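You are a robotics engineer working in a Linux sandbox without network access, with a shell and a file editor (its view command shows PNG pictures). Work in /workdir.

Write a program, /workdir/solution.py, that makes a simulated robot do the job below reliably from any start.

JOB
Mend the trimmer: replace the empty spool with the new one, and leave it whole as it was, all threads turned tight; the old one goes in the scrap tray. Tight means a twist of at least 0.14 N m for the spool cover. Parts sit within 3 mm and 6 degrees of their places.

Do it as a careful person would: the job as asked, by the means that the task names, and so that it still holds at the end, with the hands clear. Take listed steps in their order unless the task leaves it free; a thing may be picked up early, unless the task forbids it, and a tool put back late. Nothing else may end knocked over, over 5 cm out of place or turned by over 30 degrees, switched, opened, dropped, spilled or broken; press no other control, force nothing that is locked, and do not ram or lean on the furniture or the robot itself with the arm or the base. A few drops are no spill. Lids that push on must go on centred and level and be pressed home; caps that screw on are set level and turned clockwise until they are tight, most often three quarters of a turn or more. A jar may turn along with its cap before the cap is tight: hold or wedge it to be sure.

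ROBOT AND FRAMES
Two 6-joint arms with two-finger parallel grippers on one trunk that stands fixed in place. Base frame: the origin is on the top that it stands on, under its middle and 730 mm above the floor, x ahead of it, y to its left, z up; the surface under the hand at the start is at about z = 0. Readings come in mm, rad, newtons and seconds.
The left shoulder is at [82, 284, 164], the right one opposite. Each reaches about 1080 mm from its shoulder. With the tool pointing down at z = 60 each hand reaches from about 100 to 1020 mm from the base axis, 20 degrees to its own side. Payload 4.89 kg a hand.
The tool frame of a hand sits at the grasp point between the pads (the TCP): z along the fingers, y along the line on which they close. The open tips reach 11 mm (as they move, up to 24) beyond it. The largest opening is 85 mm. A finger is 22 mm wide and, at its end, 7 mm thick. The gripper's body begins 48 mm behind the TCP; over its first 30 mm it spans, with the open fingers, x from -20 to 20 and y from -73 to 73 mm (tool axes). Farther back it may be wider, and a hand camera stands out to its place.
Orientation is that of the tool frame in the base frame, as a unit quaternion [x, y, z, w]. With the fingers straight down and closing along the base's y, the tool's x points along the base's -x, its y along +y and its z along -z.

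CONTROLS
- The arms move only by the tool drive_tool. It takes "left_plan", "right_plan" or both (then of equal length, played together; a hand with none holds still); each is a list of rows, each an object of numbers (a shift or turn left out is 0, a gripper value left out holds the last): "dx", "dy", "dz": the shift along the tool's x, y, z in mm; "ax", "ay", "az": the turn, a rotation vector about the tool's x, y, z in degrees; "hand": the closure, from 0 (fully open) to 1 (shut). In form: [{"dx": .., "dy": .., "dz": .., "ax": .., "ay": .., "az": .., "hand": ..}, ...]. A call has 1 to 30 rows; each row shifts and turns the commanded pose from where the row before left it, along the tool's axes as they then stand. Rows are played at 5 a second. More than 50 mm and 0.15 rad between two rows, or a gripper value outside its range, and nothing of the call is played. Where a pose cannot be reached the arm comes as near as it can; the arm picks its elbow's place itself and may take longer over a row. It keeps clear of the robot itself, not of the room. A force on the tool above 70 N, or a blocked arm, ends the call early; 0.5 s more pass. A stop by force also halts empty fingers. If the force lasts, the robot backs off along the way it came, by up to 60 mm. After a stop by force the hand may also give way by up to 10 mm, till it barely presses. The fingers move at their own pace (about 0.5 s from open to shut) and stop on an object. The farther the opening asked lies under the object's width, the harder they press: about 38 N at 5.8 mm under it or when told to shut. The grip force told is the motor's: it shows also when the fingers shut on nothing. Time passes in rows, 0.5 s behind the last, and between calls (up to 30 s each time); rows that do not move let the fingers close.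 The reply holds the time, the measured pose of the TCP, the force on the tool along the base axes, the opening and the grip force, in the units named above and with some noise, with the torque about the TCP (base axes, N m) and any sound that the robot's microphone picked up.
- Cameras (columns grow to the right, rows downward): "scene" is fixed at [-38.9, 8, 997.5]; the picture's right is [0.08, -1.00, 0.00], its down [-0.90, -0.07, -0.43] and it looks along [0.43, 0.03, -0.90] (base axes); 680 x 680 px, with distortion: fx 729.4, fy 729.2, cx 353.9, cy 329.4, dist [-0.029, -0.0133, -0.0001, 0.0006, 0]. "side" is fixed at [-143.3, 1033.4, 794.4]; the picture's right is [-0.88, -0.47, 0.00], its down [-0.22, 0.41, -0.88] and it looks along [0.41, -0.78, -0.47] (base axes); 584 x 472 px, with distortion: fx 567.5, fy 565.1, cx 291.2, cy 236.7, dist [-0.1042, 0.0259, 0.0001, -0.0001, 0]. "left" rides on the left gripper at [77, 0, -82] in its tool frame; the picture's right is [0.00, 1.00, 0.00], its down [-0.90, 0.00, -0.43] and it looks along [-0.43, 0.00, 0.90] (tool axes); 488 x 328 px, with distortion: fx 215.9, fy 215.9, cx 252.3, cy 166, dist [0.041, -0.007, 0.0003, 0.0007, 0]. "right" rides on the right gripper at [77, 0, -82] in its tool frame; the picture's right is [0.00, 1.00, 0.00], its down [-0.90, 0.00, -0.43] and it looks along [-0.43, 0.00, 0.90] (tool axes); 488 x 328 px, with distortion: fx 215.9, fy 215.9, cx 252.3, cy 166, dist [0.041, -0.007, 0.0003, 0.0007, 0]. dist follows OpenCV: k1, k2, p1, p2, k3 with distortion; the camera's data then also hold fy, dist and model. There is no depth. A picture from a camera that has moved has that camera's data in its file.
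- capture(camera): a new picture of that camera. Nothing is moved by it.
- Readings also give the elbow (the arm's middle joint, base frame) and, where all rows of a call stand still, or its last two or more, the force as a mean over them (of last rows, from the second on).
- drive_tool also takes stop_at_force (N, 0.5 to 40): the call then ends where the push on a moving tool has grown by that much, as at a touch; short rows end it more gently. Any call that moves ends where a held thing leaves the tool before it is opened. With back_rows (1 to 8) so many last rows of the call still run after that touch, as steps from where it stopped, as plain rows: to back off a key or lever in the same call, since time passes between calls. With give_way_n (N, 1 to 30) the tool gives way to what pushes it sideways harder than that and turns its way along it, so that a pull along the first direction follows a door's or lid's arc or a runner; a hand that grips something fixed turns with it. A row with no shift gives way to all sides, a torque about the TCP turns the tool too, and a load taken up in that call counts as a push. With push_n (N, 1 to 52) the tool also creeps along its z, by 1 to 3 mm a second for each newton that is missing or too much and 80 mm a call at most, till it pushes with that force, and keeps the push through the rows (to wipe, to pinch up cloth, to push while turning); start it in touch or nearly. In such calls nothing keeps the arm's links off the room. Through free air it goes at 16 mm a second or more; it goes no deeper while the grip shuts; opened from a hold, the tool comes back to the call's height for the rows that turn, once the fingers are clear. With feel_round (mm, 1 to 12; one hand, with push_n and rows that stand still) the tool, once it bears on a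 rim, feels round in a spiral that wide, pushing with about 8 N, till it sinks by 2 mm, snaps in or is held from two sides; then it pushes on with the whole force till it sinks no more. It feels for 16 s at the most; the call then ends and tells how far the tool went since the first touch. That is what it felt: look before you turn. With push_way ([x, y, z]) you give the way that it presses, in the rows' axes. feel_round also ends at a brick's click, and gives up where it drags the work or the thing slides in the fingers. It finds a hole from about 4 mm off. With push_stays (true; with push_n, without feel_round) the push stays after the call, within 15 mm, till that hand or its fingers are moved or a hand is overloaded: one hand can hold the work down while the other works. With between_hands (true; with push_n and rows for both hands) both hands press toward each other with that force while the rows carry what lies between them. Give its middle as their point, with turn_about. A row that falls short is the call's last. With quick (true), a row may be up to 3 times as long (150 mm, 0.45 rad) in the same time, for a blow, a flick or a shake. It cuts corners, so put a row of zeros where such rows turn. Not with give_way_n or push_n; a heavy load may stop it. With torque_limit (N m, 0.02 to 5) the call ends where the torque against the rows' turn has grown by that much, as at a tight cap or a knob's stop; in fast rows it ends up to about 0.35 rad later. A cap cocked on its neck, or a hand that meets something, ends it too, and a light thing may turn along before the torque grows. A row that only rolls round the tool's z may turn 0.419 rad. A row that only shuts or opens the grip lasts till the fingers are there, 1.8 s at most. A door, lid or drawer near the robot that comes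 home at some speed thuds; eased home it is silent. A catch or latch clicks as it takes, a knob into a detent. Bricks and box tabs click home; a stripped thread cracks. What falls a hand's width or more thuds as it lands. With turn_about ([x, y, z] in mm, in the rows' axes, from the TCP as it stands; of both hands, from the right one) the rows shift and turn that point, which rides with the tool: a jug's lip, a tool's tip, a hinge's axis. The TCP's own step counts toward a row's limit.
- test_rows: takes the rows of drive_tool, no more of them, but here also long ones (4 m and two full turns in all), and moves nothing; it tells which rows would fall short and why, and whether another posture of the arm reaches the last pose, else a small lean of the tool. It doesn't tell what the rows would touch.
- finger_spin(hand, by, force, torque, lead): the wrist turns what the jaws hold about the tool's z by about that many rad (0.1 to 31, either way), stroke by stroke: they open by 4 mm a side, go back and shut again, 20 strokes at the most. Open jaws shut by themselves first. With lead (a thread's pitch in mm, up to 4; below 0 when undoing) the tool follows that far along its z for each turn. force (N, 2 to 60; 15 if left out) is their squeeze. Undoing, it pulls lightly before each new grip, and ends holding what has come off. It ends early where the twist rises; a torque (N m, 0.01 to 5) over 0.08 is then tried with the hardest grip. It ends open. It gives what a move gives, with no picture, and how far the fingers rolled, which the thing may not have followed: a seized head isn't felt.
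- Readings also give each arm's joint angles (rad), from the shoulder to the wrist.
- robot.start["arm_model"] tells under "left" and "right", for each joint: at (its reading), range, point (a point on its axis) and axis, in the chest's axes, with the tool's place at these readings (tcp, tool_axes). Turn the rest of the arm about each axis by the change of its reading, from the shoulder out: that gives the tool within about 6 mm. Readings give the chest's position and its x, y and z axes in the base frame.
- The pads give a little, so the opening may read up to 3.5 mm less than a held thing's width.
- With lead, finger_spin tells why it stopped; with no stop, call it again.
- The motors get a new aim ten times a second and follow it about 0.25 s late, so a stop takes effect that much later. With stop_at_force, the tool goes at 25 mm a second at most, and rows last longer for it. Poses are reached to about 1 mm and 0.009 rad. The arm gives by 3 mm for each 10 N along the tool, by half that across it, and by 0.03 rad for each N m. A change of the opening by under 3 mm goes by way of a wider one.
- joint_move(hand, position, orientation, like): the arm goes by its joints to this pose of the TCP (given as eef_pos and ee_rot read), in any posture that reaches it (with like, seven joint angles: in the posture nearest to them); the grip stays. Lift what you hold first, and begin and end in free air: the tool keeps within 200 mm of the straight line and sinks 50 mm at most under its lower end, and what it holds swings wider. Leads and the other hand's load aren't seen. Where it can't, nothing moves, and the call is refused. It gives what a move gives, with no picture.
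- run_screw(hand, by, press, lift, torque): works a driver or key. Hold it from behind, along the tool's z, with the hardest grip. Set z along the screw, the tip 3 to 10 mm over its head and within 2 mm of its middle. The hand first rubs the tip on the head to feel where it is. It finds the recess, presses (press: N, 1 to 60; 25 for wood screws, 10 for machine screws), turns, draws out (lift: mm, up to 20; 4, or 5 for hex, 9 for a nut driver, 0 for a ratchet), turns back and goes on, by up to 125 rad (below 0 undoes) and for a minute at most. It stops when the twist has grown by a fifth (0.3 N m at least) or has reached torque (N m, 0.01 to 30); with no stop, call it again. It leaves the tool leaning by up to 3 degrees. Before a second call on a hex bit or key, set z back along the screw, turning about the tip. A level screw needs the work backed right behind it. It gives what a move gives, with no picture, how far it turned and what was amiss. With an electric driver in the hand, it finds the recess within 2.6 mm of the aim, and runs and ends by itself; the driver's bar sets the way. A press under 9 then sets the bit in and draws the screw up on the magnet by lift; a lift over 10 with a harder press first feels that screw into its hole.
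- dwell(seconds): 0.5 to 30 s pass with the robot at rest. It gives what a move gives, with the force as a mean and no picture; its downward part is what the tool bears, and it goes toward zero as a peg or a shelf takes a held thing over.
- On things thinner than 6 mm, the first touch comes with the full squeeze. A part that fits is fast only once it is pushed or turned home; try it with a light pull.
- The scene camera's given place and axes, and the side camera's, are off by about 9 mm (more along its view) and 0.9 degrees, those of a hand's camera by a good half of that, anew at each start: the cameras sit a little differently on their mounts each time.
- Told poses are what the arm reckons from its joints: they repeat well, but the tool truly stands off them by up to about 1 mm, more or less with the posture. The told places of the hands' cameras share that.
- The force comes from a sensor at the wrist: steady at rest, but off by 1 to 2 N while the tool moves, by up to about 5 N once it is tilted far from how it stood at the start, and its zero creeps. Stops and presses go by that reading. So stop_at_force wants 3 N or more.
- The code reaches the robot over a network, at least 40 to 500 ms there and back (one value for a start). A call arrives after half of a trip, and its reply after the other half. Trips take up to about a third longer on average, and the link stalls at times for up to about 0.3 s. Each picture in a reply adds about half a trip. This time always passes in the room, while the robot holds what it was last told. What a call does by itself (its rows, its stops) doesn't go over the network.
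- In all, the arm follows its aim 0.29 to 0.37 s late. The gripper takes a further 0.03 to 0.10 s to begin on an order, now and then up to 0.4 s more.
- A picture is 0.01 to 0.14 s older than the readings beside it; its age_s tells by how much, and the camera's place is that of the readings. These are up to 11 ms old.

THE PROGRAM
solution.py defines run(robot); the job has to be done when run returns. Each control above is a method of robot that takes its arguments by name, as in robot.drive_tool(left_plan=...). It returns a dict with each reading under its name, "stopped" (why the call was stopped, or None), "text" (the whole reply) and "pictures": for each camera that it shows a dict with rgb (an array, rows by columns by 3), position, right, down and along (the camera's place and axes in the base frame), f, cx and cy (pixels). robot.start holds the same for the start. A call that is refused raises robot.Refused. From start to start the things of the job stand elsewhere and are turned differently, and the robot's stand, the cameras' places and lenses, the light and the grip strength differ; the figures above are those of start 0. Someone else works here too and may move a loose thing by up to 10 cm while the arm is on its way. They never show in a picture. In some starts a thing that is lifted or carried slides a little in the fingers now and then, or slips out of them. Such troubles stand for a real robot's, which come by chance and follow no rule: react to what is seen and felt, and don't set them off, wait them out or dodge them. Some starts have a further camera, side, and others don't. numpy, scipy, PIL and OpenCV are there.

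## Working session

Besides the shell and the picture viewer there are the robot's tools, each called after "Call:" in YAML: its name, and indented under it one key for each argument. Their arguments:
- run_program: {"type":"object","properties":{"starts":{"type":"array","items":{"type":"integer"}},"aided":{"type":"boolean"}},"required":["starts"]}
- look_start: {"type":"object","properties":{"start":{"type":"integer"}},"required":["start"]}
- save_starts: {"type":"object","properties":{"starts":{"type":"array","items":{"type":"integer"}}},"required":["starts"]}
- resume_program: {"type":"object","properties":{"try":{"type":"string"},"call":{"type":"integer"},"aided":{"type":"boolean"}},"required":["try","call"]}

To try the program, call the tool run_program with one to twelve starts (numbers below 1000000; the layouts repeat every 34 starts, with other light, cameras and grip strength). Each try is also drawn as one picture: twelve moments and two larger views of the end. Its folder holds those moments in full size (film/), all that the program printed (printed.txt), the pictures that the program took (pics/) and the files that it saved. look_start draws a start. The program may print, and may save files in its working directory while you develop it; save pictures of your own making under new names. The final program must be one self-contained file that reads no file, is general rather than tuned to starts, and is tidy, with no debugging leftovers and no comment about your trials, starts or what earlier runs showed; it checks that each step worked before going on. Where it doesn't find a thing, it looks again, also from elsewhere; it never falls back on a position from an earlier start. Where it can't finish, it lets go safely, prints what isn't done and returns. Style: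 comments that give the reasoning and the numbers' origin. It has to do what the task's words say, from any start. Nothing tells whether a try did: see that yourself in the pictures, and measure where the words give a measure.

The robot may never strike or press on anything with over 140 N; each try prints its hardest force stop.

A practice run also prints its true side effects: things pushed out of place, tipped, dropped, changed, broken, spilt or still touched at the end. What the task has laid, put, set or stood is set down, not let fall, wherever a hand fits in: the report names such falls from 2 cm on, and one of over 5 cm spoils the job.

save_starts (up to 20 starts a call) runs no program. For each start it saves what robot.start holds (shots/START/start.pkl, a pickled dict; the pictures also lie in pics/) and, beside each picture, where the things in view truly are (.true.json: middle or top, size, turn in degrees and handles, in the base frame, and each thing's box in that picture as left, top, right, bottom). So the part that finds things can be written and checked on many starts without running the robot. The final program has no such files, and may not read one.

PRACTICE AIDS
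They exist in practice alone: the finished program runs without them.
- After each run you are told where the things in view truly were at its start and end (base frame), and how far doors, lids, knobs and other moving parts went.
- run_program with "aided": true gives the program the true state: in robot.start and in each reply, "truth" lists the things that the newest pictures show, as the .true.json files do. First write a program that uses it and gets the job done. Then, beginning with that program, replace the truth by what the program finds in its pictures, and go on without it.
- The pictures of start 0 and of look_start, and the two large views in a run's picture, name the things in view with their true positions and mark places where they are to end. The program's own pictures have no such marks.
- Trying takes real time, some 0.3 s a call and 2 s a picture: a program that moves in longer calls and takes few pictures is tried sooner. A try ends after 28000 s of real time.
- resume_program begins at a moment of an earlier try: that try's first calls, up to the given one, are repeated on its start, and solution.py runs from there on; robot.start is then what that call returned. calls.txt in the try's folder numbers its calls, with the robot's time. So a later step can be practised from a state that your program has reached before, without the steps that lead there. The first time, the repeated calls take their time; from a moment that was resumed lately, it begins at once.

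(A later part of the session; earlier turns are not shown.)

```bash
cd /workdir; cat src/a_vision.py
```

```text
"""Mend the trimmer: take its head apart, change the spool, put it together and tighten the cover.

The left hand does all the work and its camera does all the looking. Every part is a solid of
revolution of known size, so it is found by laying its outline over the edges in the pictures.
The camera sits differently on its mount each time; that is measured on the head first.
Lengths are in mm, angles in rad unless degrees are named, and poses are in the base frame.
"""
from dataclasses import dataclass
from functools import partial

import cv2
import numpy as np
from scipy.spatial.transform import Rotation

# ---------------------------------------------------------------------------------- geometry

AHEAD, LEFT, UP = np.eye(3)


def rot(vector):
    """Rotation matrix of a rotation vector."""
    return Rotation.from_rotvec(vector).as_matrix()


def ring(radius, z, count, phase=0.0):
    """Points spread evenly on a level circle about the z axis."""
    a = np.linspace(0, 2 * np.pi, count, endpoint=False) + phase
    return np.c_[radius * np.cos(a), radius * np.sin(a), np.full(count, z)]


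def apart(a, b):
    """The distance between places as seen from above."""
    return np.linalg.norm(np.asarray(a)[..., :2] - np.asarray(b)[..., :2], axis=-1)


class Pose:
    """Place p and axes R. A thing's own frame is at the middle of its foot, z up its axis."""

    def __init__(self, p, R=np.eye(3)):
        self.p, self.R = np.array(p, float), R

    def __matmul__(self, other):
        return Pose(self.carry(other.p), self.R @ other.R)

    def inverse(self):
        return Pose(-self.R.T @ self.p, self.R.T)

    def carry(self, points):
        return points @ self.R.T + self.p

    def shifted(self, shift):
        return Pose(self.p + shift, self.R)

    @property
    def axis(self):
        return self.R[:, 2]

    @property
    def tilt(self):
        return np.arccos(np.clip(self.axis[2], -1, 1))


class Shape:
    """The edges that a camera sees of a stack of cylinders, with or without a box under it.

    drums are the cylinders (radius, from z, to z), rims the circles that show as edges
    (radius, z), box is (half length, half width, height).
    """

    def __init__(self, drums=(), rims=(), box=None):
        self.drums, self.rims = drums, rims
        self.height = max([top for _, _, top in drums] or [box[2]])
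        self.radius = max([r for r, _, _ in drums] + [np.hypot(*box[:2]) if box else 0])
        edges = []
        for k, (r, z) in enumerate(rims):
            points = ring(r, z, int(np.clip(1.2 * r, 20, 48)), 0.3 * k)
            edges += [(point, np.cross(UP, point) / r, np.zeros(3)) for point in points]
        for k in range(4 if box else 0):
            # Of a box only the silhouette is sure to show: near sides at the foot, far ones on top.
            out, along, _ = rot(UP * k * np.pi / 2).T
            for s in np.linspace(-0.85, 0.85, 14) * box[1 - k % 2]:
                foot = out * box[k % 2] + along * s
                edges += [(foot, along, out), (foot + UP * box[2], along, -out)]
        self.points, tangents, self.facing = np.float32(edges).transpose(1, 0, 2)
        self.limbs = np.float32([(r, z, side) for r, foot, top in drums for side in (-1, 1)
                                 for z in np.arange(foot + 2.5, top - 2, 4)]).reshape(-1, 3)
        self.tangents = np.float32([*tangents, *[UP] * len(self.limbs)])
        self.hull = np.vstack([self.points] + [ring(r, z, 16) for r, *ends in drums for z in ends])

    def hides(self, points, eye):
        """Whether a cylinder lies on the line from each point to the eye (own frame)."""
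        x, y, z = np.moveaxis(points, -1, 0)
        dx, dy, dz = np.moveaxis(eye - points, -1, 0)
        dz = np.where(np.abs(dz) < 1e-3, 1e-3, dz)
        nearest = -(x * dx + y * dy) / (dx ** 2 + dy ** 2 + 1e-6)
        hidden = np.zeros(x.shape, bool)
        for r, foot, top in self.drums:
            # The cylinder is shrunk by 0.3 mm, so that it does not hide its own rims.
            a, b = (foot + 0.3 - z) / dz, (top - 0.3 - z) / dz
            first, last = np.maximum(np.minimum(a, b), 0), np.minimum(np.maximum(a, b), 1)
            t = np.clip(nearest, first, last)
            hidden |= (first < last) & (np.hypot(x + t * dx, y + t * dy) < r - 0.3)
        return hidden

    def edges(self, eyes):
        """Edge points for each eye (own frame), and which of them show."""
        eye = np.float32(eyes)[:, None]
        r, z, side = self.limbs.T
        off_axis = np.hypot(eye[..., 0], eye[..., 1]) + 1e-3
        a = np.arctan2(eye[..., 1], eye[..., 0]) + side * np.arccos(np.minimum(r / off_axis, 1))
        limbs = np.stack(np.broadcast_arrays(r * np.cos(a), r * np.sin(a), z), -1)
        points = np.hstack([np.broadcast_to(self.points, (len(eye), *self.points.shape)), limbs])
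        shown = np.hstack([((eye - self.points) * self.facing).sum(-1) >= 0,
                           off_axis > r + 0.2 * np.abs(eye[..., 2] - z)])
        return points, shown & ~self.hides(points, eye)


# --------------------------------------------------------------------------------- the things

BOARD = 12.0  # the top of the work board; the table is at z = 0


@dataclass(eq=False)
class Thing:
    """What is known of a thing beforehand. All sizes were measured in calibrated pictures."""
    name: str
    shape: Shape
    tint: tuple = None    # least and most log(red/green), log(blue/green), against the board's
    core: tuple = (0, 0)  # a circle (radius, z) inside its material, where the tint is read
    seat: float = 0       # height of its foot over the head's foot, when in place
    width: float = 0      # diameter where it is gripped
    grip: float = 0       # height of the TCP over its foot then: the tips stay 3 mm off a flange
    lean: float = 0       # the largest lean (degrees) in which the fingers can still get at it

    def middle(self, pose):
        return pose.carry(UP * self.shape.height / 2)

    def lowest(self, pose):
        return pose.carry(self.shape.hull)[:, 2].min()


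SPOOL = Shape([(42.5, 0, 27), (14.7, 27, 45.7)], [(42.4, 2), (42.5, 27), (14.7, 45.7), (5.9, 45.7)])
OLD_SPOOL = Thing('empty spool', SPOOL, ((-.12, -.10), (.05, .12)), (32, 20), 58, 29.4, 54, 110)
NEW_SPOOL = Thing('new spool', SPOOL, ((.30, -.70), (1.1, .15)), (32, 20), 58, 29.4, 54, 110)
SPRING = Thing('spring', Shape([(9.9, 0, 20)], [(9.7, 0.8), (9.9, 20.5), (7.6, 21)]),
               ((-.14, -.08), (.10, .20)), (8, 11), 104, 20, 27, 90)
BUTTON = Thing('button', Shape([(23.4, 0, 3), (19.9, 3, 31), (10, 31, 36)], [(23.4, 0), (23.4, 2.9), (19.9, 30.8)]),
               ((.00, -1.2), (.30, -.45)), (12, 22), 98, 40, 33, 180)
COVER = Thing('cover', Shape([(51.5, 0, 10.7), (27.8, 10.7, 31.8)],
                             [(51.5, 0), (51.5, 10.7), (27.8, 31.8), (20.5, 31.8)]),
              ((-.14, .00), (.03, .20)), (42, 8), 79, 55.6, 33.5, 70)
TRAY = Thing('scrap tray', Shape(box=(60, 60, 30)), ((-.60, -.40), (-.12, .10)), (56, 26))
SPINDLE_TOP = 120  # over the head's foot


def head_with(parts):
    """The head on its plate, with these parts in place."""
    drums, rims = [(47.3, 54, 82)], [(47.3, 86)]
    if BUTTON not in parts:
        rims.append((4.3, SPINDLE_TOP))
    if not parts:
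        rims.append((43.9, 86))
    for part in parts:
        drums += [(r, part.seat + foot, part.seat + top) for r, foot, top in part.shape.drums]
        rims += [(r, part.seat + z) for r, z in part.shape.rims]
    return Thing('head', Shape(drums, rims, box=(53, 59, 23)))


# ----------------------------------------------------------------------------------- pictures

def sample(image, px):
    """The image's values at the pixel places px (..., n, 2); zero outside it."""
    rows = np.float32(px).reshape(-1, px.shape[-2], 2)
    return cv2.remap(image, rows, None, cv2.INTER_LINEAR).reshape(px.shape[:-1] + image.shape[2:])


class View:
    """A picture freed of distortion. Its values are logarithms, so that shade does not matter."""

    def __init__(self, picture, mount):
        self.f, self.centre = picture['f'], np.array([picture['cx'], picture['cy']])
        self.told = Pose(picture['position'], Rotation.from_matrix(
            np.c_[picture['right'], picture['down'], picture['along']]).as_matrix())
        self.remount(mount)
        rgb = np.float32(picture['rgb'])
        lens, ideal = (np.array([[self.f, 0, self.centre[0]], [0, fy, self.centre[1]], [0, 0, 1]])
                       for fy in (picture.get('fy', self.f), self.f))
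        rows, columns = rgb.shape[:2]
        x, y = cv2.initUndistortRectifyMap(lens, np.float64(picture.get('dist', np.zeros(5))), None,
                                           ideal, (columns, rows), cv2.CV_32FC1)
        rgb = np.maximum(cv2.remap(rgb, x, y, cv2.INTER_CUBIC, borderMode=cv2.BORDER_REPLICATE), 0)
        self.open = np.float32((x > 3) & (x < columns - 4) & (y > 3) & (y < rows - 4))
        # Ten counts are added before the logarithm to keep the grain of dark places down.
        colour = np.log(cv2.GaussianBlur(rgb, (0, 0), 1.4) + 10)
        self.light = np.log(cv2.GaussianBlur(rgb.mean(2), (0, 0), 0.7) + 10)
        self.tint = colour[..., [0, 2]] - colour[..., [1]]
        layers = np.dstack([self.light, 1.5 * self.tint])
        self.gx, self.gy = cv2.Sobel(layers, -1, 1, 0) / 8, cv2.Sobel(layers, -1, 0, 1) / 8
        self.slope = np.sqrt((self.gx ** 2 + self.gy ** 2).sum(2))
        self.faint = 2.5 * (np.percentile(self.slope, 30) + 0.002)  # an edge just out of the grain
        # Edge directions with their angle doubled: either sign of an edge counts alike, and
        # edges of all directions, as in clutter, add up to nothing.
        self.ways = np.dstack([(self.gx ** 2 - self.gy ** 2).sum(2), 2 * (self.gx * self.gy).sum(2)])
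        self.ways /= np.float32(self.slope ** 2 + self.faint ** 2)[..., None]

    def remount(self, mount):
        """Correct the camera's told pose by a shift and a rotation vector in its own axes."""
        self.camera = self.told @ Pose(mount[:3], rot(mount[3:]))

    def project(self, points):
        q = self.camera.inverse().carry(points)
        return q[..., :2] / np.maximum(q[..., 2:], 1) * self.f + self.centre

    def on_level(self, px, z):
        """Where the rays through the pixels px meet the level z."""
        rays = np.c_[(px - self.centre) / self.f, np.ones(len(px))] @ self.camera.R.T
        return self.camera.p + rays * (z - self.camera.p[2]) / np.minimum(rays[:, 2:], -0.05)

    def blank(self, points):
        """Leave out of account the part of the picture that a convex body covers."""
        hull = cv2.convexHull(np.int32(np.clip(self.project(points), -2000, 2000)))
        cv2.fillConvexPoly(self.open, hull, 0)
        cv2.polylines(self.open, [hull], True, 0, 5)

    def outlines(self, shape, places, R):
        """For a shape with the axes R at each place: edge points, their pixels and normals, and which show."""
        points, shown = shape.edges((self.camera.p - places) @ R)
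        turn = np.float32(R.T @ self.camera.R)
        q = points @ turn + np.float32(self.camera.inverse().carry(places))[:, None]
        xy = q[..., :2] / np.maximum(q[..., 2:], 1)
        along = shape.tangents @ turn
        along = along[:, :2] - xy * along[:, 2:]
        length = np.linalg.norm(along, axis=-1) + 1e-6
        normals = along[..., ::-1] * np.float32([1, -1]) / length[..., None]
        return points, xy * self.f + self.centre, normals, shown & (q[..., 2] > 10) & (length > 0.25)

    def outline(self, shape, pose):
        """The edge points in the open, their pixels and normals, and their share of all that show."""
        points, px, normals, shown = (a[0] for a in self.outlines(shape, pose.p[None], pose.R))
        keep = shown & (sample(self.open, px) > 0.99)
        return points[keep], px[keep], normals[keep], keep.sum() / max(shown.sum(), 1)

    def edge_offsets(self, px, normals, reach):
        """How far along each normal the likeliest edge lies, and how well it can be trusted (0 to 1)."""
        s = np.arange(-2 * reach - 1, 2 * reach + 1.01, 0.5)
        sideways = np.array([-1.5, 0, 1.5])[:, None, None] * normals[:, ::-1] * [1, -1]
        at = (px + sideways)[:, :, None] + s[:, None] * normals[:, None]
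        gx, gy = sample(self.gx, at).mean(0), sample(self.gy, at).mean(0)
        across = gx * normals[:, None, :1] + gy * normals[:, None, 1:]
        power = np.sqrt(np.maximum((2 * across ** 2 - gx ** 2 - gy ** 2).sum(-1), 0))
        a, b, c = power[:, :-2], power[:, 1:-1], power[:, 2:]
        k = np.argmax(((b > a) & (b >= c)) * np.sqrt(b) * np.exp(-0.5 * (s[1:-1] / reach) ** 2), 1)
        a, b, c = (x[np.arange(len(k)), k] for x in (a, b, c))
        peak = (b > a) & (b >= c)
        vertex = 0.25 * (c - a) / np.maximum(2 * b - a - c, 1e-9)
        return s[k + 1] + peak * vertex, peak * b ** 2 / (b ** 2 + self.faint ** 2)

    def clear_around(self, shape, middles):
        """How plain the ground is (0 to 1) just around a shape whose middle is at each of these places."""
        halo = ring(np.hypot(shape.radius, shape.height / 2) + 6, 0, 24) @ self.camera.R.T
        slope = sample(self.slope, self.project(middles[:, None] + halo))
        return 1 - np.mean(slope ** 2 / (slope ** 2 + (2 * self.faint) ** 2), 1)

    def has_tint(self, thing, tint):
        return ((tint >= thing.tint[0]) & (tint <= thing.tint[1])).all(-1)

    def support(self, thing, pose):
        """How well the picture bears out a thing at a pose: the share of its outline with an edge on it."""
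        _, px, normals, share = self.outline(thing.shape, pose)
        if share < 0.3:
            return 0
        if thing.tint:
            core = self.project(pose.carry(ring(*thing.core, 24)))
            core = core[sample(self.open, core) > 0.99]
            if not len(core) or not self.has_tint(thing, np.median(sample(self.tint, core), 0)):
                return 0
        offsets, trust = self.edge_offsets(px, normals, 1.5)
        # The worst of four directions counts, as one long straight edge suits many outlines.
        weights = (normals @ ring(1, 0, 8)[:4, :2].T) ** 4
        shares = trust * np.exp(-0.5 * offsets ** 2) @ weights / (weights.sum(0) + 0.5)
        return shares.min() * min(1, share / 0.6)


# ------------------------------------------------------------------------------------ fitting

MOUNT_SPREAD = (4, 4, 10, 0.012, 0.012, 0.012)  # about 5 mm and half a degree, more along the view


def fit(shape, guess, views, spread, mount=None, reaches=(4, 3, 2, 1.5, 1, 1)):
    """The pose near a guess at which a shape's outline lies best on the edges of all views.

    spread tells how far off the guess may be: three shifts and three turns in the guess's own
    axes, 0 for what is fixed. Edges are sought within a reach (pixels) that shrinks from round
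    to round. Given a mount (six numbers), that is fitted too and changed in place.
    """
    spread = np.r_[spread, np.zeros(6) if mount is None else MOUNT_SPREAD]
    free = np.flatnonzero(spread)
    x = np.r_[np.zeros(6), np.zeros(6) if mount is None else mount]
    middle = Pose(UP * shape.height / 2)

    def adopt(x):
        if mount is not None:
            mount[:] = x[6:]
            for view in views:
                view.remount(mount)
        return guess @ middle @ Pose(x[:3], rot(x[3:6])) @ middle.inverse()

    for reach in reaches:
        pose = adopt(x)
        seen = [(view, *view.outline(shape, pose)[:3]) for view in views]
        seen = [entry for entry in seen if len(entry[1])]
        if not seen:
            break
        miss, trust = np.hstack([view.edge_offsets(px, normals, reach) for view, _, px, normals in seen])
        slopes = []
        for nudge in 0.01 * np.diag(spread)[free]:
            pose = adopt(x + nudge)
            slopes.append(np.hstack([((view.project(pose.carry(points)) - px) * normals).sum(1) / 0.01
                                     for view, points, px, normals in seen]))
        slopes, step = np.array(slopes), np.zeros(len(free))
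        for _ in range(4):  # least squares, weighted anew so that stray edges drop out
            weighted = slopes * trust / (1 + (2 * (miss - step @ slopes) / reach) ** 2) ** 2
            step = np.linalg.solve(weighted @ slopes.T + np.eye(len(free)), weighted @ miss - x[free] / spread[free])
        x[free] += step * spread[free]
    return adopt(x)


def candidates(thing, view, attitudes, level, around, within):
    """The likeliest few poses of a thing that rests on a level, near a place, in one of some attitudes.

    Its outline is drawn once for each tile of 16 pixels and slid over that tile in steps of 2.
    """
    rows, columns = view.open.shape
    wanted = view.open * (view.has_tint(thing, view.tint) if thing.tint else 1)
    tiles = np.mgrid[8:columns:16, 8:rows:16].reshape(2, -1).T
    tiles = tiles[(sample(cv2.blur(np.float32(wanted), (41, 41)), tiles) > 0.05)
                  & (apart(view.on_level(tiles, level + thing.shape.height / 2), around) < within)]
    if not len(tiles):
        return []
    shifts = np.mgrid[-8:8:2, -8:8:2].reshape(2, -1).T
    ways = cv2.GaussianBlur(view.ways * view.open[..., None], (0, 0), 1.3)
    ways = np.pad(ways[..., 0] + 1j * ways[..., 1], 16).astype(np.complex64)
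    found = []
    for R in attitudes:
        middle = R[:, 2] * thing.shape.height / 2
        z = level - (thing.shape.hull @ R[2]).min() + middle[2]
        _, px, normals, shown = view.outlines(thing.shape, view.on_level(tiles, z) - middle, R)
        px = np.clip(np.rint(px), -8, [columns + 7, rows + 7]).astype(int) + 16
        cells = (px @ [1, columns + 32])[..., None] + shifts @ [1, columns + 32]
        weights = shown * (normals[..., 0] - 1j * normals[..., 1]) ** 2
        scores = (weights[:, None] @ ways.take(cells))[:, 0].real / (shown.sum(1, keepdims=True) + 5)
        middles = view.on_level(tiles + shifts[scores.argmax(1)], z)
        scores = scores.max(1) * view.clear_around(thing.shape, middles) ** 2
        found += [(scores[k], middles[k], Pose(middles[k] - middle, R)) for k in np.argsort(-scores)[:6]]
    chosen = []
    for _, middle, pose in sorted(found, key=lambda entry: -entry[0]):
        # At most three for one place, so that other places get their turn.
        if len(chosen) < 6 and sum(apart(middle, other) < 30 for other, _ in chosen) < 3:
            chosen.append((middle, pose))
    return [pose for _, pose in chosen]


def leaning(*degrees):
    """Attitudes of an axis that leans by these angles, to all sides, about 17 degrees apart."""
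    return [rot(hinge * tilt) for tilt in np.radians(degrees)
            for hinge in ring(1, 0, int(np.ceil(21 * np.sin(tilt) + 1e-3)))]


def ways_to_rest(thing):
    """How a thing may lie: attitudes, the level under it, the spread for the fit, and a weight.

    A leaning outline has more freedom to fit by chance, so it has to fit better to be believed.
    """
    if not thing.grip:  # the head and the tray stand flat, turned any way
        turns = [rot(UP * yaw) for yaw in np.radians(np.arange(0, 180, 10))]
        return [(turns, BOARD, (5, 5, 8, 0, 0, 0.1), 1)]
    flat, free = (4, 4, 0.5, 0, 0, 0), (5, 5, 5, 0.1, 0.1, 0)
    fallen = leaning(*(tilt for tilt in (30, 50, 70, 90, 110, 180) if tilt <= thing.lean))
    return [(leaning(0), 0, flat, 1), (leaning(0), BOARD, flat, 1),
            (leaning(0), 20, (5, 5, 8, 0, 0, 0), 0.88),  # in the tray, or on the head's plate
            (leaning(13), 0, free, 0.88),                # over the edge of the board
            (fallen, BOARD / 2, free, 0.8)]


def ranked(thing, views, around, within):
    """The poses of a thing near a place that all views bear out, with their scores, best first."""
    found = []
    for attitudes, level, spread, weight in ways_to_rest(thing):
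        for guess in candidates(thing, views[-1], attitudes, level, around, within):
            pose = fit(thing.shape, guess, views, spread)
            supports = [view.support(thing, pose) for view in views]
            clear = views[-1].clear_around(thing.shape, thing.middle(pose)[None])[0]
            found.append((weight * np.prod(supports) ** (1 / len(views)) * min(1, clear / 0.75), pose))
    return sorted(found, key=lambda entry: -entry[0])
```

```bash
cd /workdir; cat src/b_job.py
```

```text
def find(thing, views, around, within):
    """The best of those poses, if it is good enough: chance fits of two views stay under 0.3."""
    found = ranked(thing, views, around, within)
    return found[0][1] if found and found[0][0] > 0.3 else None


class Ground:
    """Where the board lies bare, on a 5 mm grid, from a view of it from high up."""

    def __init__(self, view, middle):
        grid = middle + np.moveaxis(np.mgrid[-300:301:5, -450:451:5, 0:1], 0, -1)[:, :, 0]
        px = view.project(grid)
        brightness = np.median(sample(view.light, view.project(middle + ring(110, 0, 36))))
        # Wood is 0.2 off the board's tint; coloured lamps shift that by up to 0.08, shade dims it by 0.6.
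        bare = ((np.linalg.norm(view.tint, axis=2) < 0.13) & (view.light > brightness - 0.8)
                & (cv2.blur(view.slope, (3, 3)) < view.faint + 0.03))
        bare = np.uint8(sample(view.open * bare, px) > 0.9)
        self.places = grid.reshape(-1, 3)
        self.room = 5 * cv2.distanceTransform(np.pad(bare, 1), cv2.DIST_L2, 5)[1:-1, 1:-1].ravel()

    def take_up(self, place, radius):
        self.room = np.minimum(self.room, apart(self.places, place) - radius)

    def free_spot(self, radius, posts, near):
        """A place with 50 mm to spare around a part, or the most there is, and not far from near."""
        room = np.min([self.room] + [apart(self.places, place) - r for place, r, _ in posts], 0) - radius
        best = np.argmax(np.minimum(room, 50) - 0.1 * apart(self.places, near))
        if room[best] < 0:
            raise Setback('the board has no free spot')
        return self.places[best]


# ------------------------------------------------------------------------------------ the arm

class Setback(Exception):
    """A step did not work out; it may when it is tried again."""


class Stuck(Exception):
    """The job cannot be finished."""


DOWN = np.diag([-1.0, 1.0, -1.0])  # the tool's axes with the fingers down, the camera toward the robot


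def pointing_down(place, z, yaw=0):
    """The pose of the tool over a place, turned by yaw degrees."""
    return Pose([place[0], place[1], z], rot(UP * np.radians(yaw)) @ DOWN)


def fingertip(opening):
    """How far the tips reach past the TCP: 11 mm when open, 24 when shut, on links of 57.5 mm."""
    return np.sqrt(57.5 ** 2 - (opening / 2 - 5.5) ** 2) - 33


def finger(opening, side):
    """Corners of a convex body around a finger and its links, in the tool's frame."""
    tip = fingertip(opening)
    corners = ((10, 0, tip), (10, 7, tip), (11, 0, tip - 38), (20, -3, -48), (20, 28, -48), (20, 28, -70), (20, -20, -70))
    return np.array([(face * x, side * (opening / 2 + y), z) for x, y, z in corners for face in (-1, 1)])


class Arm:
    """Moves one arm to poses. Rows add to the commanded pose, so that is kept as aim."""

    def __init__(self, robot, side):
        self.robot, self.side, self.reply = robot, side, robot.start
        self.aim = self.pose

    def reading(self, name):
        return np.array(self.reply[f'{self.side}_{name}'], float)

    @property
    def pose(self):
        return Pose(self.reading('eef_pos'), Rotation.from_quat(self.reading('ee_rot')).as_matrix())

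    @property
    def opening(self):
        return float(self.reading('gripper_width'))

    def play(self, rows, **options):
        """Drive the rows; tells whether something stopped them."""
        for first in range(0, len(rows), 30):
            plan = rows[first:first + 30]
            self.reply = self.robot.drive_tool(**{f'{self.side}_plan': plan}, **options)
            if self.reply['stopped']:
                self.aim = self.pose
                return True
            for row in plan:
                values = [row.get(name, 0) for name in ('dx', 'dy', 'dz', 'ax', 'ay', 'az')]
                self.aim = self.aim @ Pose(values[:3], rot(np.radians(values[3:])))
        return False

    def rows_to(self, goal, step):
        """Rows along a straight line. Turns are reckoned from DOWN, so the wrist never winds up."""
        start, end = (Rotation.from_matrix(pose.R @ DOWN).as_rotvec() for pose in (self.aim, goal))
        count = int(max(np.linalg.norm(goal.p - self.aim.p) / step, np.linalg.norm(end - start) / 0.13)) + 1
        poses = [Pose(self.aim.p + t * (goal.p - self.aim.p), rot(start + t * (end - start)) @ DOWN)
                 for t in np.linspace(0, 1, count + 1)]
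        steps = [a.inverse() @ b for a, b in zip(poses, poses[1:])]
        return [dict(zip(('dx', 'dy', 'dz', 'ax', 'ay', 'az'),
                         map(float, [*s.p, *Rotation.from_matrix(s.R).as_rotvec(degrees=True)]))) for s in steps]

    def move(self, goal, step=30):
        """Go through free air; a last still row lets the arm come to rest."""
        if self.play(self.rows_to(goal, step) + [{}]):
            raise Setback(f'the move was stopped: {self.reply["stopped"]}')
        if np.linalg.norm(self.pose.p - goal.p) > 6 or np.trace(self.pose.R.T @ goal.R) < 2.99:
            self.aim = self.pose
            raise Setback('the arm does not reach the pose')

    def move_finely(self, goal):
        """The arm stops up to 1 mm off its aim, but reads its pose better than that: aim off."""
        self.move(goal)
        for _ in range(3):
            if apart(self.pose.p, goal.p) < 0.45:
                break
            self.move(self.aim.shifted(0.8 * (goal.p - self.pose.p)))

    def feel(self, shift, force=5):
        """Shift slowly; tells whether the hand met something on the way."""
        return self.play(self.rows_to(self.aim.shifted(shift), 4), stop_at_force=force)

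    def grip(self, opening):
        self.play([{'hand': float(np.clip(1 - opening / 85, 0, 1))}, {}, {}])

    def spin(self, **options):
        """finger_spin; tells why it stopped."""
        self.reply = self.robot.finger_spin(hand=self.side, **options)
        self.aim = self.pose
        return self.reply['stopped'] or ''


# ------------------------------------------------------------------------------------ the job

HIGH = 330   # TCP heights: over everything on the table, and with the whole board in view;
CARRY = 215  # with a spool, which hangs 54 mm below, 13 mm over the whole head;
LOOK = 190   # with the empty fingers well over the head
THREAD = 5   # the cover rests this much higher until its 1.5 turns of 3 mm are screwed down
PITCH = 3
LEAN = 0.68  # leaning by 39 degrees, the tool still keeps its camera off the board
YAWS = range(-135, 136, 15)  # turns of the tool (degrees) that are within the wrist's range


class Mender:
    """Does the job, and keeps track of where things are."""

    def __init__(self, robot):
        self.robot, self.arm = robot, Arm(robot, 'left')
        self.mount, self.white = np.zeros(6), np.zeros(2, np.float32)
        self.head, self.ground = None, None
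        self.stack = [OLD_SPOOL, SPRING, BUTTON, COVER]  # the parts on the head, from below
        self.loose = {}                                  # the last known pose of each other thing
        self.held, self.in_hand = None, None             # a part, and its pose in the tool's frame
        self.bad_ways = []                               # tool poses in which the hand was stopped

    # Looking

    def look(self):
        view = View(self.robot.capture(camera='left')['pictures']['left'], self.mount)
        view.tint -= self.white
        for side in (-1, 1):
            view.blank(self.arm.pose.carry(finger(self.arm.opening, side)))
        if self.held:
            self.review_grip(view)
            view.blank((self.arm.pose @ self.in_hand).carry(self.held.shape.hull))
        return view

    def look_from(self, tool):
        self.travel(tool)
        return self.look()

    def lookout(self, place):
        """The pose for a close look at a place. A held part hides the middle of the picture, so
        then the hand goes on until its camera, 77 mm behind the TCP, is right over the place."""
        return pointing_down(place + 85 * AHEAD, CARRY) if self.held else pointing_down(place, LOOK)

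    def search(self, thing, place):
        """Find a thing: where it was last seen, then from high up, then from all around.

        Each look is a pair of views 70 mm apart. That tells the height, so the pictures on the
        leaflet are not taken for things, and it fails on a thing that is just being moved.
        """
        lookouts = [(pointing_down(place, HIGH), 350)]
        lookouts += [(pointing_down((x, y), HIGH, yaw), 1000) for x, y, yaw in (
            (320, 100, 0), (300, 280, 70), (320, -120, -70), (230, 100, 0), (400, 100, -110))]
        if self.head:
            lookouts.insert(0, (self.lookout(place), 150))
        for tool, within in lookouts:
            try:
                views = [self.look_from(tool @ Pose(70 * LEFT)), self.look_from(tool)]
            except Setback:
                self.check_grip()
                continue
            pose = find(thing, views, place, within)
            if pose:
                return pose, views
        raise Setback(f'the {thing.name} is not to be seen')

    def locate(self, thing, place):
        """Search until the thing is seen from right above; gives its pose and those views."""
        for _ in range(4):
            pose, views = self.search(thing, place)
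            place = thing.middle(pose)
            if np.linalg.norm(self.arm.pose.p - self.lookout(place).p) < 40:
                return pose, views
        raise Setback(f'the {thing.name} does not stay put')

    def survey(self):
        """Find the head, calibrate the camera on it, and see where the rest is."""
        whole = head_with(self.stack[2:])
        rough, _ = self.search(whole, np.array([320, 100, 0]))
        # A shift of the camera on its mount turns with the hand, while the head stays put: views
        # with the hand turned both ways, and from two heights, tell the two apart.
        views = [self.look_from(pointing_down(rough.p, z, yaw))
                 for z, yaw in ((200, -110), (260, 0), (200, 110), (200, 0))]
        places = [max((fit(whole.shape, rough.shifted(shift), [view], (8, 8, 10, 0, 0, 0.03), reaches=(8, 6, 4, 3, 2))
                       for shift in [0, *ring(8, 0, 5)]), key=lambda pose: view.support(whole, pose)).p
                  for view in views]
        equations = np.vstack([np.c_[AHEAD, LEFT, -view.told.R] for view in views])
        x, y, *shift = np.linalg.lstsq(equations, np.ravel(places - UP * BOARD), rcond=None)[0]
        mount = np.r_[shift, 0, 0, 0]
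        head = fit(whole.shape, Pose([x, y, BOARD], rough.R), views, (3, 3, 0, 0, 0, 0.03), mount)
        if min(view.support(whole, head) for view in views) < 0.35:
            raise Setback('the views of the head do not agree')
        self.mount, self.head = mount, head

        view = self.look_from(pointing_down(head.p - 20 * AHEAD, HIGH))
        white = np.median(sample(view.tint, view.project(head.carry(ring(110, 0, 36)))), 0)
        view.tint -= white
        self.white += white
        self.ground = Ground(view, head.p)
        views = [view, self.look_from(pointing_down(head.p - 70 * (AHEAD + LEFT), HIGH))]
        for thing in (NEW_SPOOL, TRAY):
            self.loose[thing] = find(thing, views, head.p, 600) or self.locate(thing, head.p)[0]

    def review_head(self, parts):
        """The head stands loose and creeps when it is worked on: see where it is now."""
        head = head_with(parts[-2:] if BUTTON in parts else parts)
        for _ in range(4):
            view = self.look_from(self.lookout(self.head.p))
            was, now = self.head, fit(head.shape, self.head, [view], (3, 3, 0, 0, 0, 0.05))
            if view.support(head, now) < 0.3:
                now, _ = self.locate(head, was.p)
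            self.head = Pose([*now.p[:2], BOARD], now.R)
            if apart(was.p, now.p) < 2.5:
                return view
        raise Setback('the head does not stay put')

    def review_grip(self, view):
        """A part may slide or swivel between the pads. It counts as moved only if that fits clearly better."""
        part, pose = self.held, self.arm.pose @ self.in_hand
        stayed = fit(part.shape, pose, [view], (0.5, 0.5, 0.5, 0, 0, 0), reaches=(1.5, 1))
        pads = Pose(UP * (part.grip - 12))
        moved = [fit(part.shape, pose @ pads @ Pose(UP * slide, rot(LEFT * swivel)) @ pads.inverse(), [view],
                     (2, 0.5, 2, 0, 0.05, 0), reaches=(3, 2, 1.5, 1))
                 for slide in (0, -5, -10) for swivel in (-0.17, 0, 0.17)]
        best = max(moved, key=lambda pose: view.support(part, pose))
        if view.support(part, best) > view.support(part, stayed) + 0.12:
            self.in_hand = self.arm.pose.inverse() @ best

    def seat(self, part):
        return self.head @ Pose(UP * part.seat)

    # Moving among the things

    def posts(self, without=None):
        """What is in the hand's way, as upright cylinders (place, radius, top)."""
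        top = max([SPINDLE_TOP] + [part.seat + part.shape.height for part in self.stack])
        posts = [(self.head.p, 80, BOARD + 25), (self.head.p, 52, BOARD + 90), (self.head.p, 25, BOARD + top)]
        # The plate's outline does not tell on which side the shaft sticks out, so both are kept clear.
        posts += [(self.head.carry(AHEAD * x), 18, BOARD + 60) for x in (-110, -80, 80, 110)]
        return posts + [(thing.middle(pose), thing.shape.radius, pose.carry(thing.shape.hull)[:, 2].max())
                        for thing, pose in self.loose.items() if thing is not without]

    def roomiest(self, tools, opening, part):
        """Of some tool poses at a part, the one that keeps the hand clearest and the wrist least turned."""
        body = [(x, y, z) for x in (-20, 20) for y in (-73, -40, 0, 40, 73) for z in (-48, -78)]
        camera = [(x, y, -67) for x in (55, 100) for y in (-25, 25)]
        hand = np.vstack([finger(opening, -1), finger(opening, 1), body, camera, ring(45, -100, 12)])

        def cost(tool):
            points = tool.carry(hand)
            gaps = np.array([np.maximum(apart(points, place) - r, points[:, 2] - top)
                             for place, r, top in self.posts(part)])
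            stopped = sum(apart(tool.p, bad.p) < 20 and np.trace(tool.R.T @ bad.R) > 2.4 for bad in self.bad_ways)
            return (np.maximum(15 - gaps, 0) ** 2).sum() + 500 * stopped - 10 * np.trace(tool.R @ DOWN)
        return min(tools, key=cost)

    def fills_grip(self, part):
        """Pads give by up to 3.5 mm; the button may be held by its flange, which is 7 mm wider."""
        return -4.5 < self.arm.opening - part.width < 9

    def check_grip(self):
        if self.held and not self.fills_grip(self.held):
            raise Setback(f'the {self.held.name} slipped out')

    def travel(self, goal):
        """Go up, across and down again, and make sure that a held part came along."""
        z = max(CARRY if self.held else LOOK, min(self.arm.aim.p[2], goal.p[2]))
        if apart(self.arm.aim.p, goal.p) > 8 or np.trace(self.arm.aim.R.T @ goal.R) < 2.95:
            if self.arm.aim.p[2] < z - 3:
                self.arm.move(self.arm.aim.shifted(UP * (z - self.arm.aim.p[2])), step=15)
            if goal.p[2] < z:
                self.arm.move(goal.shifted(UP * (z - goal.p[2])))
        self.arm.move(goal, step=15 if goal.p[2] < self.arm.aim.p[2] else 30)
        self.check_grip()

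    # Taking

    def reach_for(self, part, tool):
        """Bring the open fingers down around a part, gently."""
        self.arm.grip(part.width + 22)
        self.travel(tool @ Pose(-40 * UP))
        self.arm.move_finely(tool @ Pose(-40 * UP))
        if self.arm.feel(tool.axis * 40, force=6) or np.linalg.norm(self.arm.pose.p - tool.p) > 5:
            self.bad_ways.append(tool)
            raise Setback(f'the hand does not get to the {part.name}')
        self.arm.move_finely(tool)

    def close_on(self, part, pose):
        self.arm.grip(0)
        if not self.fills_grip(part):
            raise Setback(f'the fingers did not close on the {part.name}')
        # The fingers centre the part between them. Its own turn about its axis does not matter.
        seen = self.arm.pose.inverse() @ pose
        swivel = np.arctan2(-seen.axis[0], -seen.axis[2])
        self.held, self.in_hand = part, Pose(seen.p * [1, 0, 1], rot(LEFT * swivel) @ DOWN)

    def take_from_head(self, part):
        self.review_head(self.stack)
        seat = self.seat(part)
        self.reach_for(part, pointing_down(seat.p, seat.p[2] + part.grip))
        self.close_on(part, seat)
        if part is COVER and not any('come off' in self.arm.spin(by=-20, force=30, lead=-PITCH) for _ in range(3)):
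            raise Setback('the cover does not come off its thread')
        # The head stands loose, and a part that hangs on would lift it.
        if self.arm.feel(UP * 20, force=8):
            self.check_grip()
            raise Setback(f'the {part.name} does not come free')
        self.stack.remove(part)

    def take_loose(self, part):
        pose, views = self.locate(part, part.middle(self.loose[part]))
        self.loose[part] = pose
        opening = part.width + 22
        self.arm.grip(opening)
        self.travel(self.roomiest(self.grasps(part, pose), opening, part) @ Pose(-50 * UP))
        pose = find(part, views + [self.look()], part.middle(pose), 35)
        if not pose:
            raise Setback(f'the {part.name} is no longer where it was seen')
        self.loose[part] = pose
        self.reach_for(part, self.roomiest(self.grasps(part, pose), opening, part))
        view = self.look()
        now = fit(part.shape, pose, [view], (2, 2, 0, 0, 0, 0), reaches=(3, 2, 1))
        if apart(now.p, pose.p) > 2.5 or view.support(part, now) < 0.2:
            raise Setback(f'the {part.name} is not between the fingers')
        self.close_on(part, pose)
        del self.loose[part]

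    def grasps(self, part, pose):
        """Tool poses that take a part: along its axis, turned any way, unless it has fallen over."""
        if pose.tilt < LEAN:
            lean = Rotation.align_vectors([pose.axis], [UP])[0].as_matrix()
            return [Pose(pose.p, lean) @ pointing_down((0, 0), part.grip, yaw) for yaw in YAWS]
        # Then the tool leans toward its top as far as it may, so that leaning the other way stands
        # it up. The tips go 3 mm past its axis, half a finger's width above their usual place.
        toward = np.degrees(np.arctan2(pose.axis[1], pose.axis[0]))
        pads = pose.carry(UP * (part.grip - fingertip(part.width) + 11))
        return [Pose(pads, rot(rot(UP * np.radians(way)) @ LEFT * LEAN))
                @ pointing_down((0, 0), fingertip(part.width) - 3, way + flip)
                for way in (YAWS if pose.tilt > 2.8 else [toward]) for flip in (0, 180)
                if abs((way + flip + 180) % 360 - 180) <= max(YAWS)]

    # Putting

    def tool_for(self, place, yaw=0):
        """The tool pose that has the held part on a place, as upright as the tool's lean allows."""
        swivel = np.arctan2(-self.in_hand.axis[0], -self.in_hand.axis[2])
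        part = Pose(place, rot(UP * np.radians(yaw)) @ rot(LEFT * (swivel - np.clip(swivel, -LEAN, LEAN))))
        return part.shifted(UP * (place[2] - self.held.lowest(part))) @ self.in_hand.inverse()

    def lower(self, place, free, yaw=0):
        """Lower the held part from so far over a place until it bears; tells how far above the place that is."""
        self.travel(self.tool_for(place + UP * free, yaw))
        self.arm.move_finely(self.tool_for(place + UP * free, yaw))
        bears = self.arm.feel(-UP * (free + 22))
        self.check_grip()
        if not bears:
            raise Setback(f'the {self.held.name} finds nothing to stand on')
        return self.held.lowest(self.arm.pose @ self.in_hand) - place[2]

    def let_go(self):
        part, self.held = self.held, None
        self.loose[part] = self.arm.pose @ self.in_hand
        self.arm.grip(part.width + 22)
        self.arm.move(self.arm.aim @ Pose(-40 * UP), step=15)

    def lay_aside(self, part):
        spot = self.ground.free_spot(max(part.shape.radius, 30), self.posts(part), self.head.p)
        tools = {self.tool_for(spot, yaw): yaw for yaw in YAWS}
        yaw = tools[self.roomiest(tools, part.width + 22, part)]
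        if self.lower(spot, 20, yaw) > 9:
            self.ground.take_up(spot, 30)
            raise Setback(f'the spot for the {part.name} is not free')
        self.let_go()

    def scrap(self, part):
        tray = self.loose[TRAY] = self.locate(TRAY, self.loose[TRAY].p)[0]
        # The tray's floor is 4 mm thick and its rim 30 mm high: a stop over 16 mm is the rim.
        if self.lower(tray.p, 45) > 16:
            raise Setback(f'the {part.name} does not get into the tray')
        self.let_go()
        tray = self.loose[TRAY] = self.locate(TRAY, tray.p)[0]
        if apart(tray.p, self.loose[part].p) > 25:
            raise Setback(f'the {part.name} is not in the tray')

    def put_on_head(self, part):
        self.review_head(self.stack)
        seat = self.seat(part).shifted(UP * THREAD * (part is COVER))
        top = max([SPINDLE_TOP] + [other.seat + other.shape.height for other in self.stack])
        if self.lower(seat.p, BOARD + top + 10 - seat.p[2]) > 5.5:
            raise Setback(f'the {part.name} does not go home')
        self.let_go()
        view = self.review_head(self.stack + [part])
        seat = self.seat(part).shifted(UP * THREAD * (part is COVER))
        seen = fit(part.shape, seat, [view], (2, 2, 0, 0, 0, 0), reaches=(3, 2, 1))
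        if apart(seen.p, seat.p) > 3 or view.support(part, seen) < 0.15:
            raise Setback(f'the {part.name} does not sit in its place')
        del self.loose[part]
        self.stack.append(part)

    def tighten(self):
        """Screw the cover down in strokes of the wrist, then ease it up to its stop.

        It runs at 0.04 N m, stiffens to 0.25 over the last 25 degrees and then stops hard.
        0.35 N m is sure to be over the 0.14 asked, and far from the 0.85 that turn the head.
        """
        self.review_head(self.stack)
        seat = self.seat(COVER)
        self.reach_for(COVER, pointing_down(seat.p, seat.p[2] + THREAD + COVER.grip, 110))
        for _ in range(6):
            self.arm.move_finely(pointing_down(seat.p, self.arm.pose.p[2], 110))
            self.arm.play([{}] * 3)
            idle = self.arm.reading('torque')[2]
            self.close_on(COVER, seat)
            self.held = None
            stiff = self.arm.play([{'az': 8.0, 'dz': PITCH * 8 / 360}] * 27, torque_limit=0.1)
            for _ in range(20 if stiff else 0):
                self.arm.play([{'az': 2.0}, {}, {}, {}])
                if self.arm.reading('torque')[2] - idle > 0.35:
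                    self.arm.grip(COVER.width + 22)
                    return
            self.arm.grip(COVER.width + 22)
        raise Setback('the cover does not get tight')

    # The whole

    def bring(self, part, put):
        """Take a part from wherever it is and put it somewhere."""
        if self.held is not part:
            if part in self.stack:
                self.take_from_head(part)
            else:
                self.take_loose(part)
        if self.in_hand.tilt < np.pi - 0.35:
            self.lay_aside(part)
            raise Setback(f'the {part.name} was held askew, and is set down for a new grip')
        put(part)

    def recover(self):
        """After a setback: note a part that was lost, and get clear."""
        self.arm.play([{}] * 2)
        part = self.held
        if part and not self.fills_grip(part):
            self.held = None
            if part in self.stack:
                self.stack.remove(part)
            self.loose[part] = Pose([*self.arm.pose.p[:2], BOARD])
        elif part in self.stack:
            self.held = None
        if not self.held:
            self.arm.grip(min(85, max(self.arm.opening + 10, 45)))
        self.arm.aim = self.arm.pose
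        self.arm.move(self.arm.aim.shifted(UP * max(CARRY - self.arm.aim.p[2], 0)), step=15)

    def mend(self):
        """Do the steps in turn, each until it has worked; gives the ones that are left undone."""
        steps = [('find the head, the new spool and the tray', self.survey)]
        steps += [(f'take the {part.name} off', partial(self.bring, part, self.lay_aside))
                  for part in (COVER, BUTTON, SPRING)]
        steps += [('put the empty spool in the tray', partial(self.bring, OLD_SPOOL, self.scrap))]
        steps += [(f'put the {part.name} on', partial(self.bring, part, self.put_on_head))
                  for part in (NEW_SPOOL, SPRING, BUTTON, COVER)]
        steps += [('tighten the cover', self.tighten)]
        setbacks = 0
        while steps and setbacks < 8:
            try:
                if setbacks:
                    self.recover()
                steps[0][1]()
                steps, setbacks = steps[1:], 0
            except (Setback, self.robot.Refused) as why:
                print(f'{steps[0][0]}: {why}')
                setbacks += 1
        return [name for name, _ in steps]


def run(robot):
    # The right hand starts over the board; it waits out of the way, over everything on its side.
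    Arm(robot, 'right').move(pointing_down((420, -380), 420))
    mender = Mender(robot)
    undone = mender.mend()
    mender.recover()
    print('Not done: ' + '; '.join(undone) if undone else 'The trimmer is mended.')
```

```bash
cd /workdir; cat dev/harness.py dev/lib.py dev/data.py
```

```text
# ======================= DEV HARNESS (not part of the final program) =======================
import pickle, builtins, time as _time, traceback
np.set_printoptions(precision=2, suppress=True, linewidth=200)
_TN = {'cover': 'spool cover', 'button': 'bump button', 'spring': 'coil spring', 'new spool': 'new spool', 'empty spool': 'empty spool', 'scrap tray': 'scrap tray', 'head': 'trimmer head'}
_G = dict(truth=[], t=0, m=None, n=0, calls=0)
def log(*a):
    with open('out.txt', 'a') as f: builtins.print('%6.1f c%d p%d' % (_G['t'], _G['calls'], _G['n']), *a, file=f)
def print(*a):
    log('PRINT', *a); builtins.print('%.0f' % _G['t'], *a)
class _Proxy:
    def __init__(s, r): s._r = r; s.start = r.start; s.Refused = r.Refused
    def __getattr__(s, k):
        f = getattr(s._r, k)
        def g(**kw):
            out = f(**kw); _G['calls'] += 1
            _G['t'] = out.get('time', _G['t'])
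            if 'truth' in out and k == 'capture': _G['truth'] = out['truth']
            if k == 'capture':
                m = _G['m']; _G['n'] += 1
                pickle.dump((traceback.extract_stack()[-4].name, out, {k: v for k, v in m.arm.reply.items() if k not in ('pictures', 'text')}, m.mount.copy(), m.white.copy()), open('log.pkl', 'ab'))
            elif out.get('stopped'): log('  stop', k, out['stopped'][:70], out['left_eef_pos'], out['left_ft_force'], out['left_torque'], out['left_gripper_width'])
            if 'sound' in out.get('text', '').lower() or 'heard' in out.get('text', '').lower(): log('  sound', [l for l in out['text'].split('\n') if 'sound' in l.lower() or 'heard' in l.lower()])
            return out
        return g
def _true(thing):
    for t in _G['truth']:
        if t['name'] == _TN[thing.name] and 'centre' in t: return t
def _err(thing, pose):
    t = _true(thing)
    if not t: return '(no truth) %s tilt %.0f' % (thing.middle(pose), np.degrees(pose.tilt))
    if thing.name == 'head': return 'err %s' % (pose.p - np.array(t['centre']) + [35, 0, 60])
    h = dict(cover=16, button=19, spring=11).get(thing.name, 15 if thing is TRAY else 23)
    return 'err %s tilt %.0f/%s at %s' % (pose.carry(UP * h) - t['centre'], np.degrees(pose.tilt), t['tilt'], t['centre'])
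_ranked = ranked
def ranked(thing, views, around, within, *a, **k):
    t0 = _time.process_time(); out = _ranked(thing, views, around, within, *a, **k)
    other = [s for s, p in out if apart(thing.middle(p), thing.middle(out[0][1])) > 25][:1]
    log(' ranked', thing.name, len(views), 'w', within, *(['%.2f' % out[0][0], _err(thing, out[0][1])] if out else ['none']), 'other', np.array(other), '%.1fs' % (_time.process_time() - t0))
    return out
_support = View.support
def _sup(self, thing, pose):
    s = _support(self, thing, pose); who = traceback.extract_stack()[-2].name
    if who in ('review_head', 'take_loose', 'put_on_head', 'seated', 'check', 'tighten', 'scrap', 'sits'): log('  support', who, thing.name, '%.2f' % s, _err(thing, pose))
    return s
View.support = _sup
def _wrap(name, after):
    f = getattr(Mender, name)
    def g(self, *a, **k):
        before = self.in_hand; out = f(self, *a, **k); after(self, out, before, *a); return out
    setattr(Mender, name, g)
_wrap('review_grip', lambda m, out, b, v: log('  grip', m.held.name, 'CHANGED' if b is not m.in_hand else '', m.in_hand.p, 'sw %.1f' % np.degrees(m.in_hand.axis[0]), _err(m.held, m.arm.pose @ m.in_hand)))
_wrap('lower', lambda m, out, b, *a: log(' lower', m.held.name, a[0], 'above %.1f' % out, 'off', (m.arm.pose @ m.in_hand).p[:2] - a[0][:2], a[2:]))
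_wrap('close_on', lambda m, out, b, *a: log(' closed', a[0].name, m.arm.opening, m.in_hand.p, 'F', m.arm.reading('ft_force'), 'yaw %.0f' % np.degrees(np.arctan2(-m.arm.pose.R[0, 1], m.arm.pose.R[1, 1]))))
_wrap('survey', lambda m, out, b: log(' survey', m.mount, m.head.p, m.white))
_wrap('tighten', lambda m, out, b: log(' tight', m.arm.pose.p))
_init = Mender.__init__
def _i(self, r): _init(self, r); _G['m'] = self
Mender.__init__ = _i
_run = run
def run(robot):
    t0 = _time.process_time()
    _run(_Proxy(robot))
    log('cpu %.0f' % (_time.process_time() - t0))
import sys,pickle,time
sys.path.insert(0,'/workdir/src')
from a_vision import *
from data import *
np.set_printoptions(precision=2,suppress=True,linewidth=220)
D,M=pickle.load(open('/workdir/dev/ba.pkl','rb'))
NAMES={'spool cover':COVER,'bump button':BUTTON,'coil spring':SPRING,'new spool':NEW_SPOOL,'empty spool':OLD_SPOOL,'scrap tray':TRAY}
HALF={'spool cover':16,'bump button':19,'coil spring':11,'new spool':23,'empty spool':23,'scrap tray':15}
def tr(c,name):
    for t in c['truth']:
        if t['name']==name and 'centre' in t: return t
def tip(w): return 11+np.sqrt(57.5**2-(37-(85-w)/2)**2)-44
def fingers(w):
    t=tip(w)
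    return [np.array([(x*hx,s*(w/2+y),z) for x in(-1,1) for hx,y,z in((10,0,t),(10,7,t),(11,0,t-38),(20,-3,-48),(20,28,-48),(20,28,-70),(20,-20,-70))]) for s in (-1,1)]
def tool(rd): return Pose(rd['left_eef_pos'],Rotation.from_quat(rd['left_ee_rot']).as_matrix())
def white(c):
    v=View(c['pictures']['left'],np.zeros(6)); return np.median(v.tint[v.light>np.percentile(v.light,75)],0)
def mk(c,rd,mount,w,mask=True):
    v=View(c['pictures']['left'],mount); v.tint=v.tint-w; v.rgb=c['pictures']['left']['rgb']; v.pic=c['pictures']['left']
    if mask:
        for b in fingers(rd['left_gripper_width']): v.blank(tool(rd).carry(b))
    return v
def draw(v,items=(),s=3,mask=False):
    p=v.pic; K=np.array([[p['f'],0,p['cx']],[0,p['f'],p['cy']],[0,0,1]])
    im=cv2.undistort(np.float32(p['rgb']),K,np.array(p['dist'],float))
    im=(np.clip(im/np.percentile(im,98),0,1)**.75*255).astype(np.uint8)[:,:,::-1]
    im=cv2.resize(im,None,fx=s,fy=s,interpolation=cv2.INTER_CUBIC)
    if mask:
        m=cv2.resize(v.open,None,fx=s,fy=s,interpolation=cv2.INTER_NEAREST)
        cv2.drawContours(im,cv2.findContours(np.uint8(m<.5),cv2.RETR_LIST,cv2.CHAIN_APPROX_SIMPLE)[0],-1,(0,255,0),1)
    for sh,pose in items:
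        for q in v.outline(sh,pose)[1]: cv2.circle(im,tuple(int(round(c)) for c in (q+.5)*s-.5),1 if s>=2 else 0,(255,0,255),-1)
    return im
def sheet(ims,n=3):
    ims=list(ims)
    while len(ims)%n: ims.append(ims[0]*0)
    cv2.imwrite('/workdir/view/a.png',np.vstack([np.hstack(ims[i:i+n]) for i in range(0,len(ims),n)]))
import pickle,glob
def load(run):
    out=[]
    with open(f'/workdir/runs/{run}/log.pkl','rb') as f:
        while True:
            try: out.append(pickle.load(f))
            except EOFError: return out
RUNS=sorted(p.split('/')[-2] for p in glob.glob('/workdir/runs/01[123]_*/log.pkl'))
```

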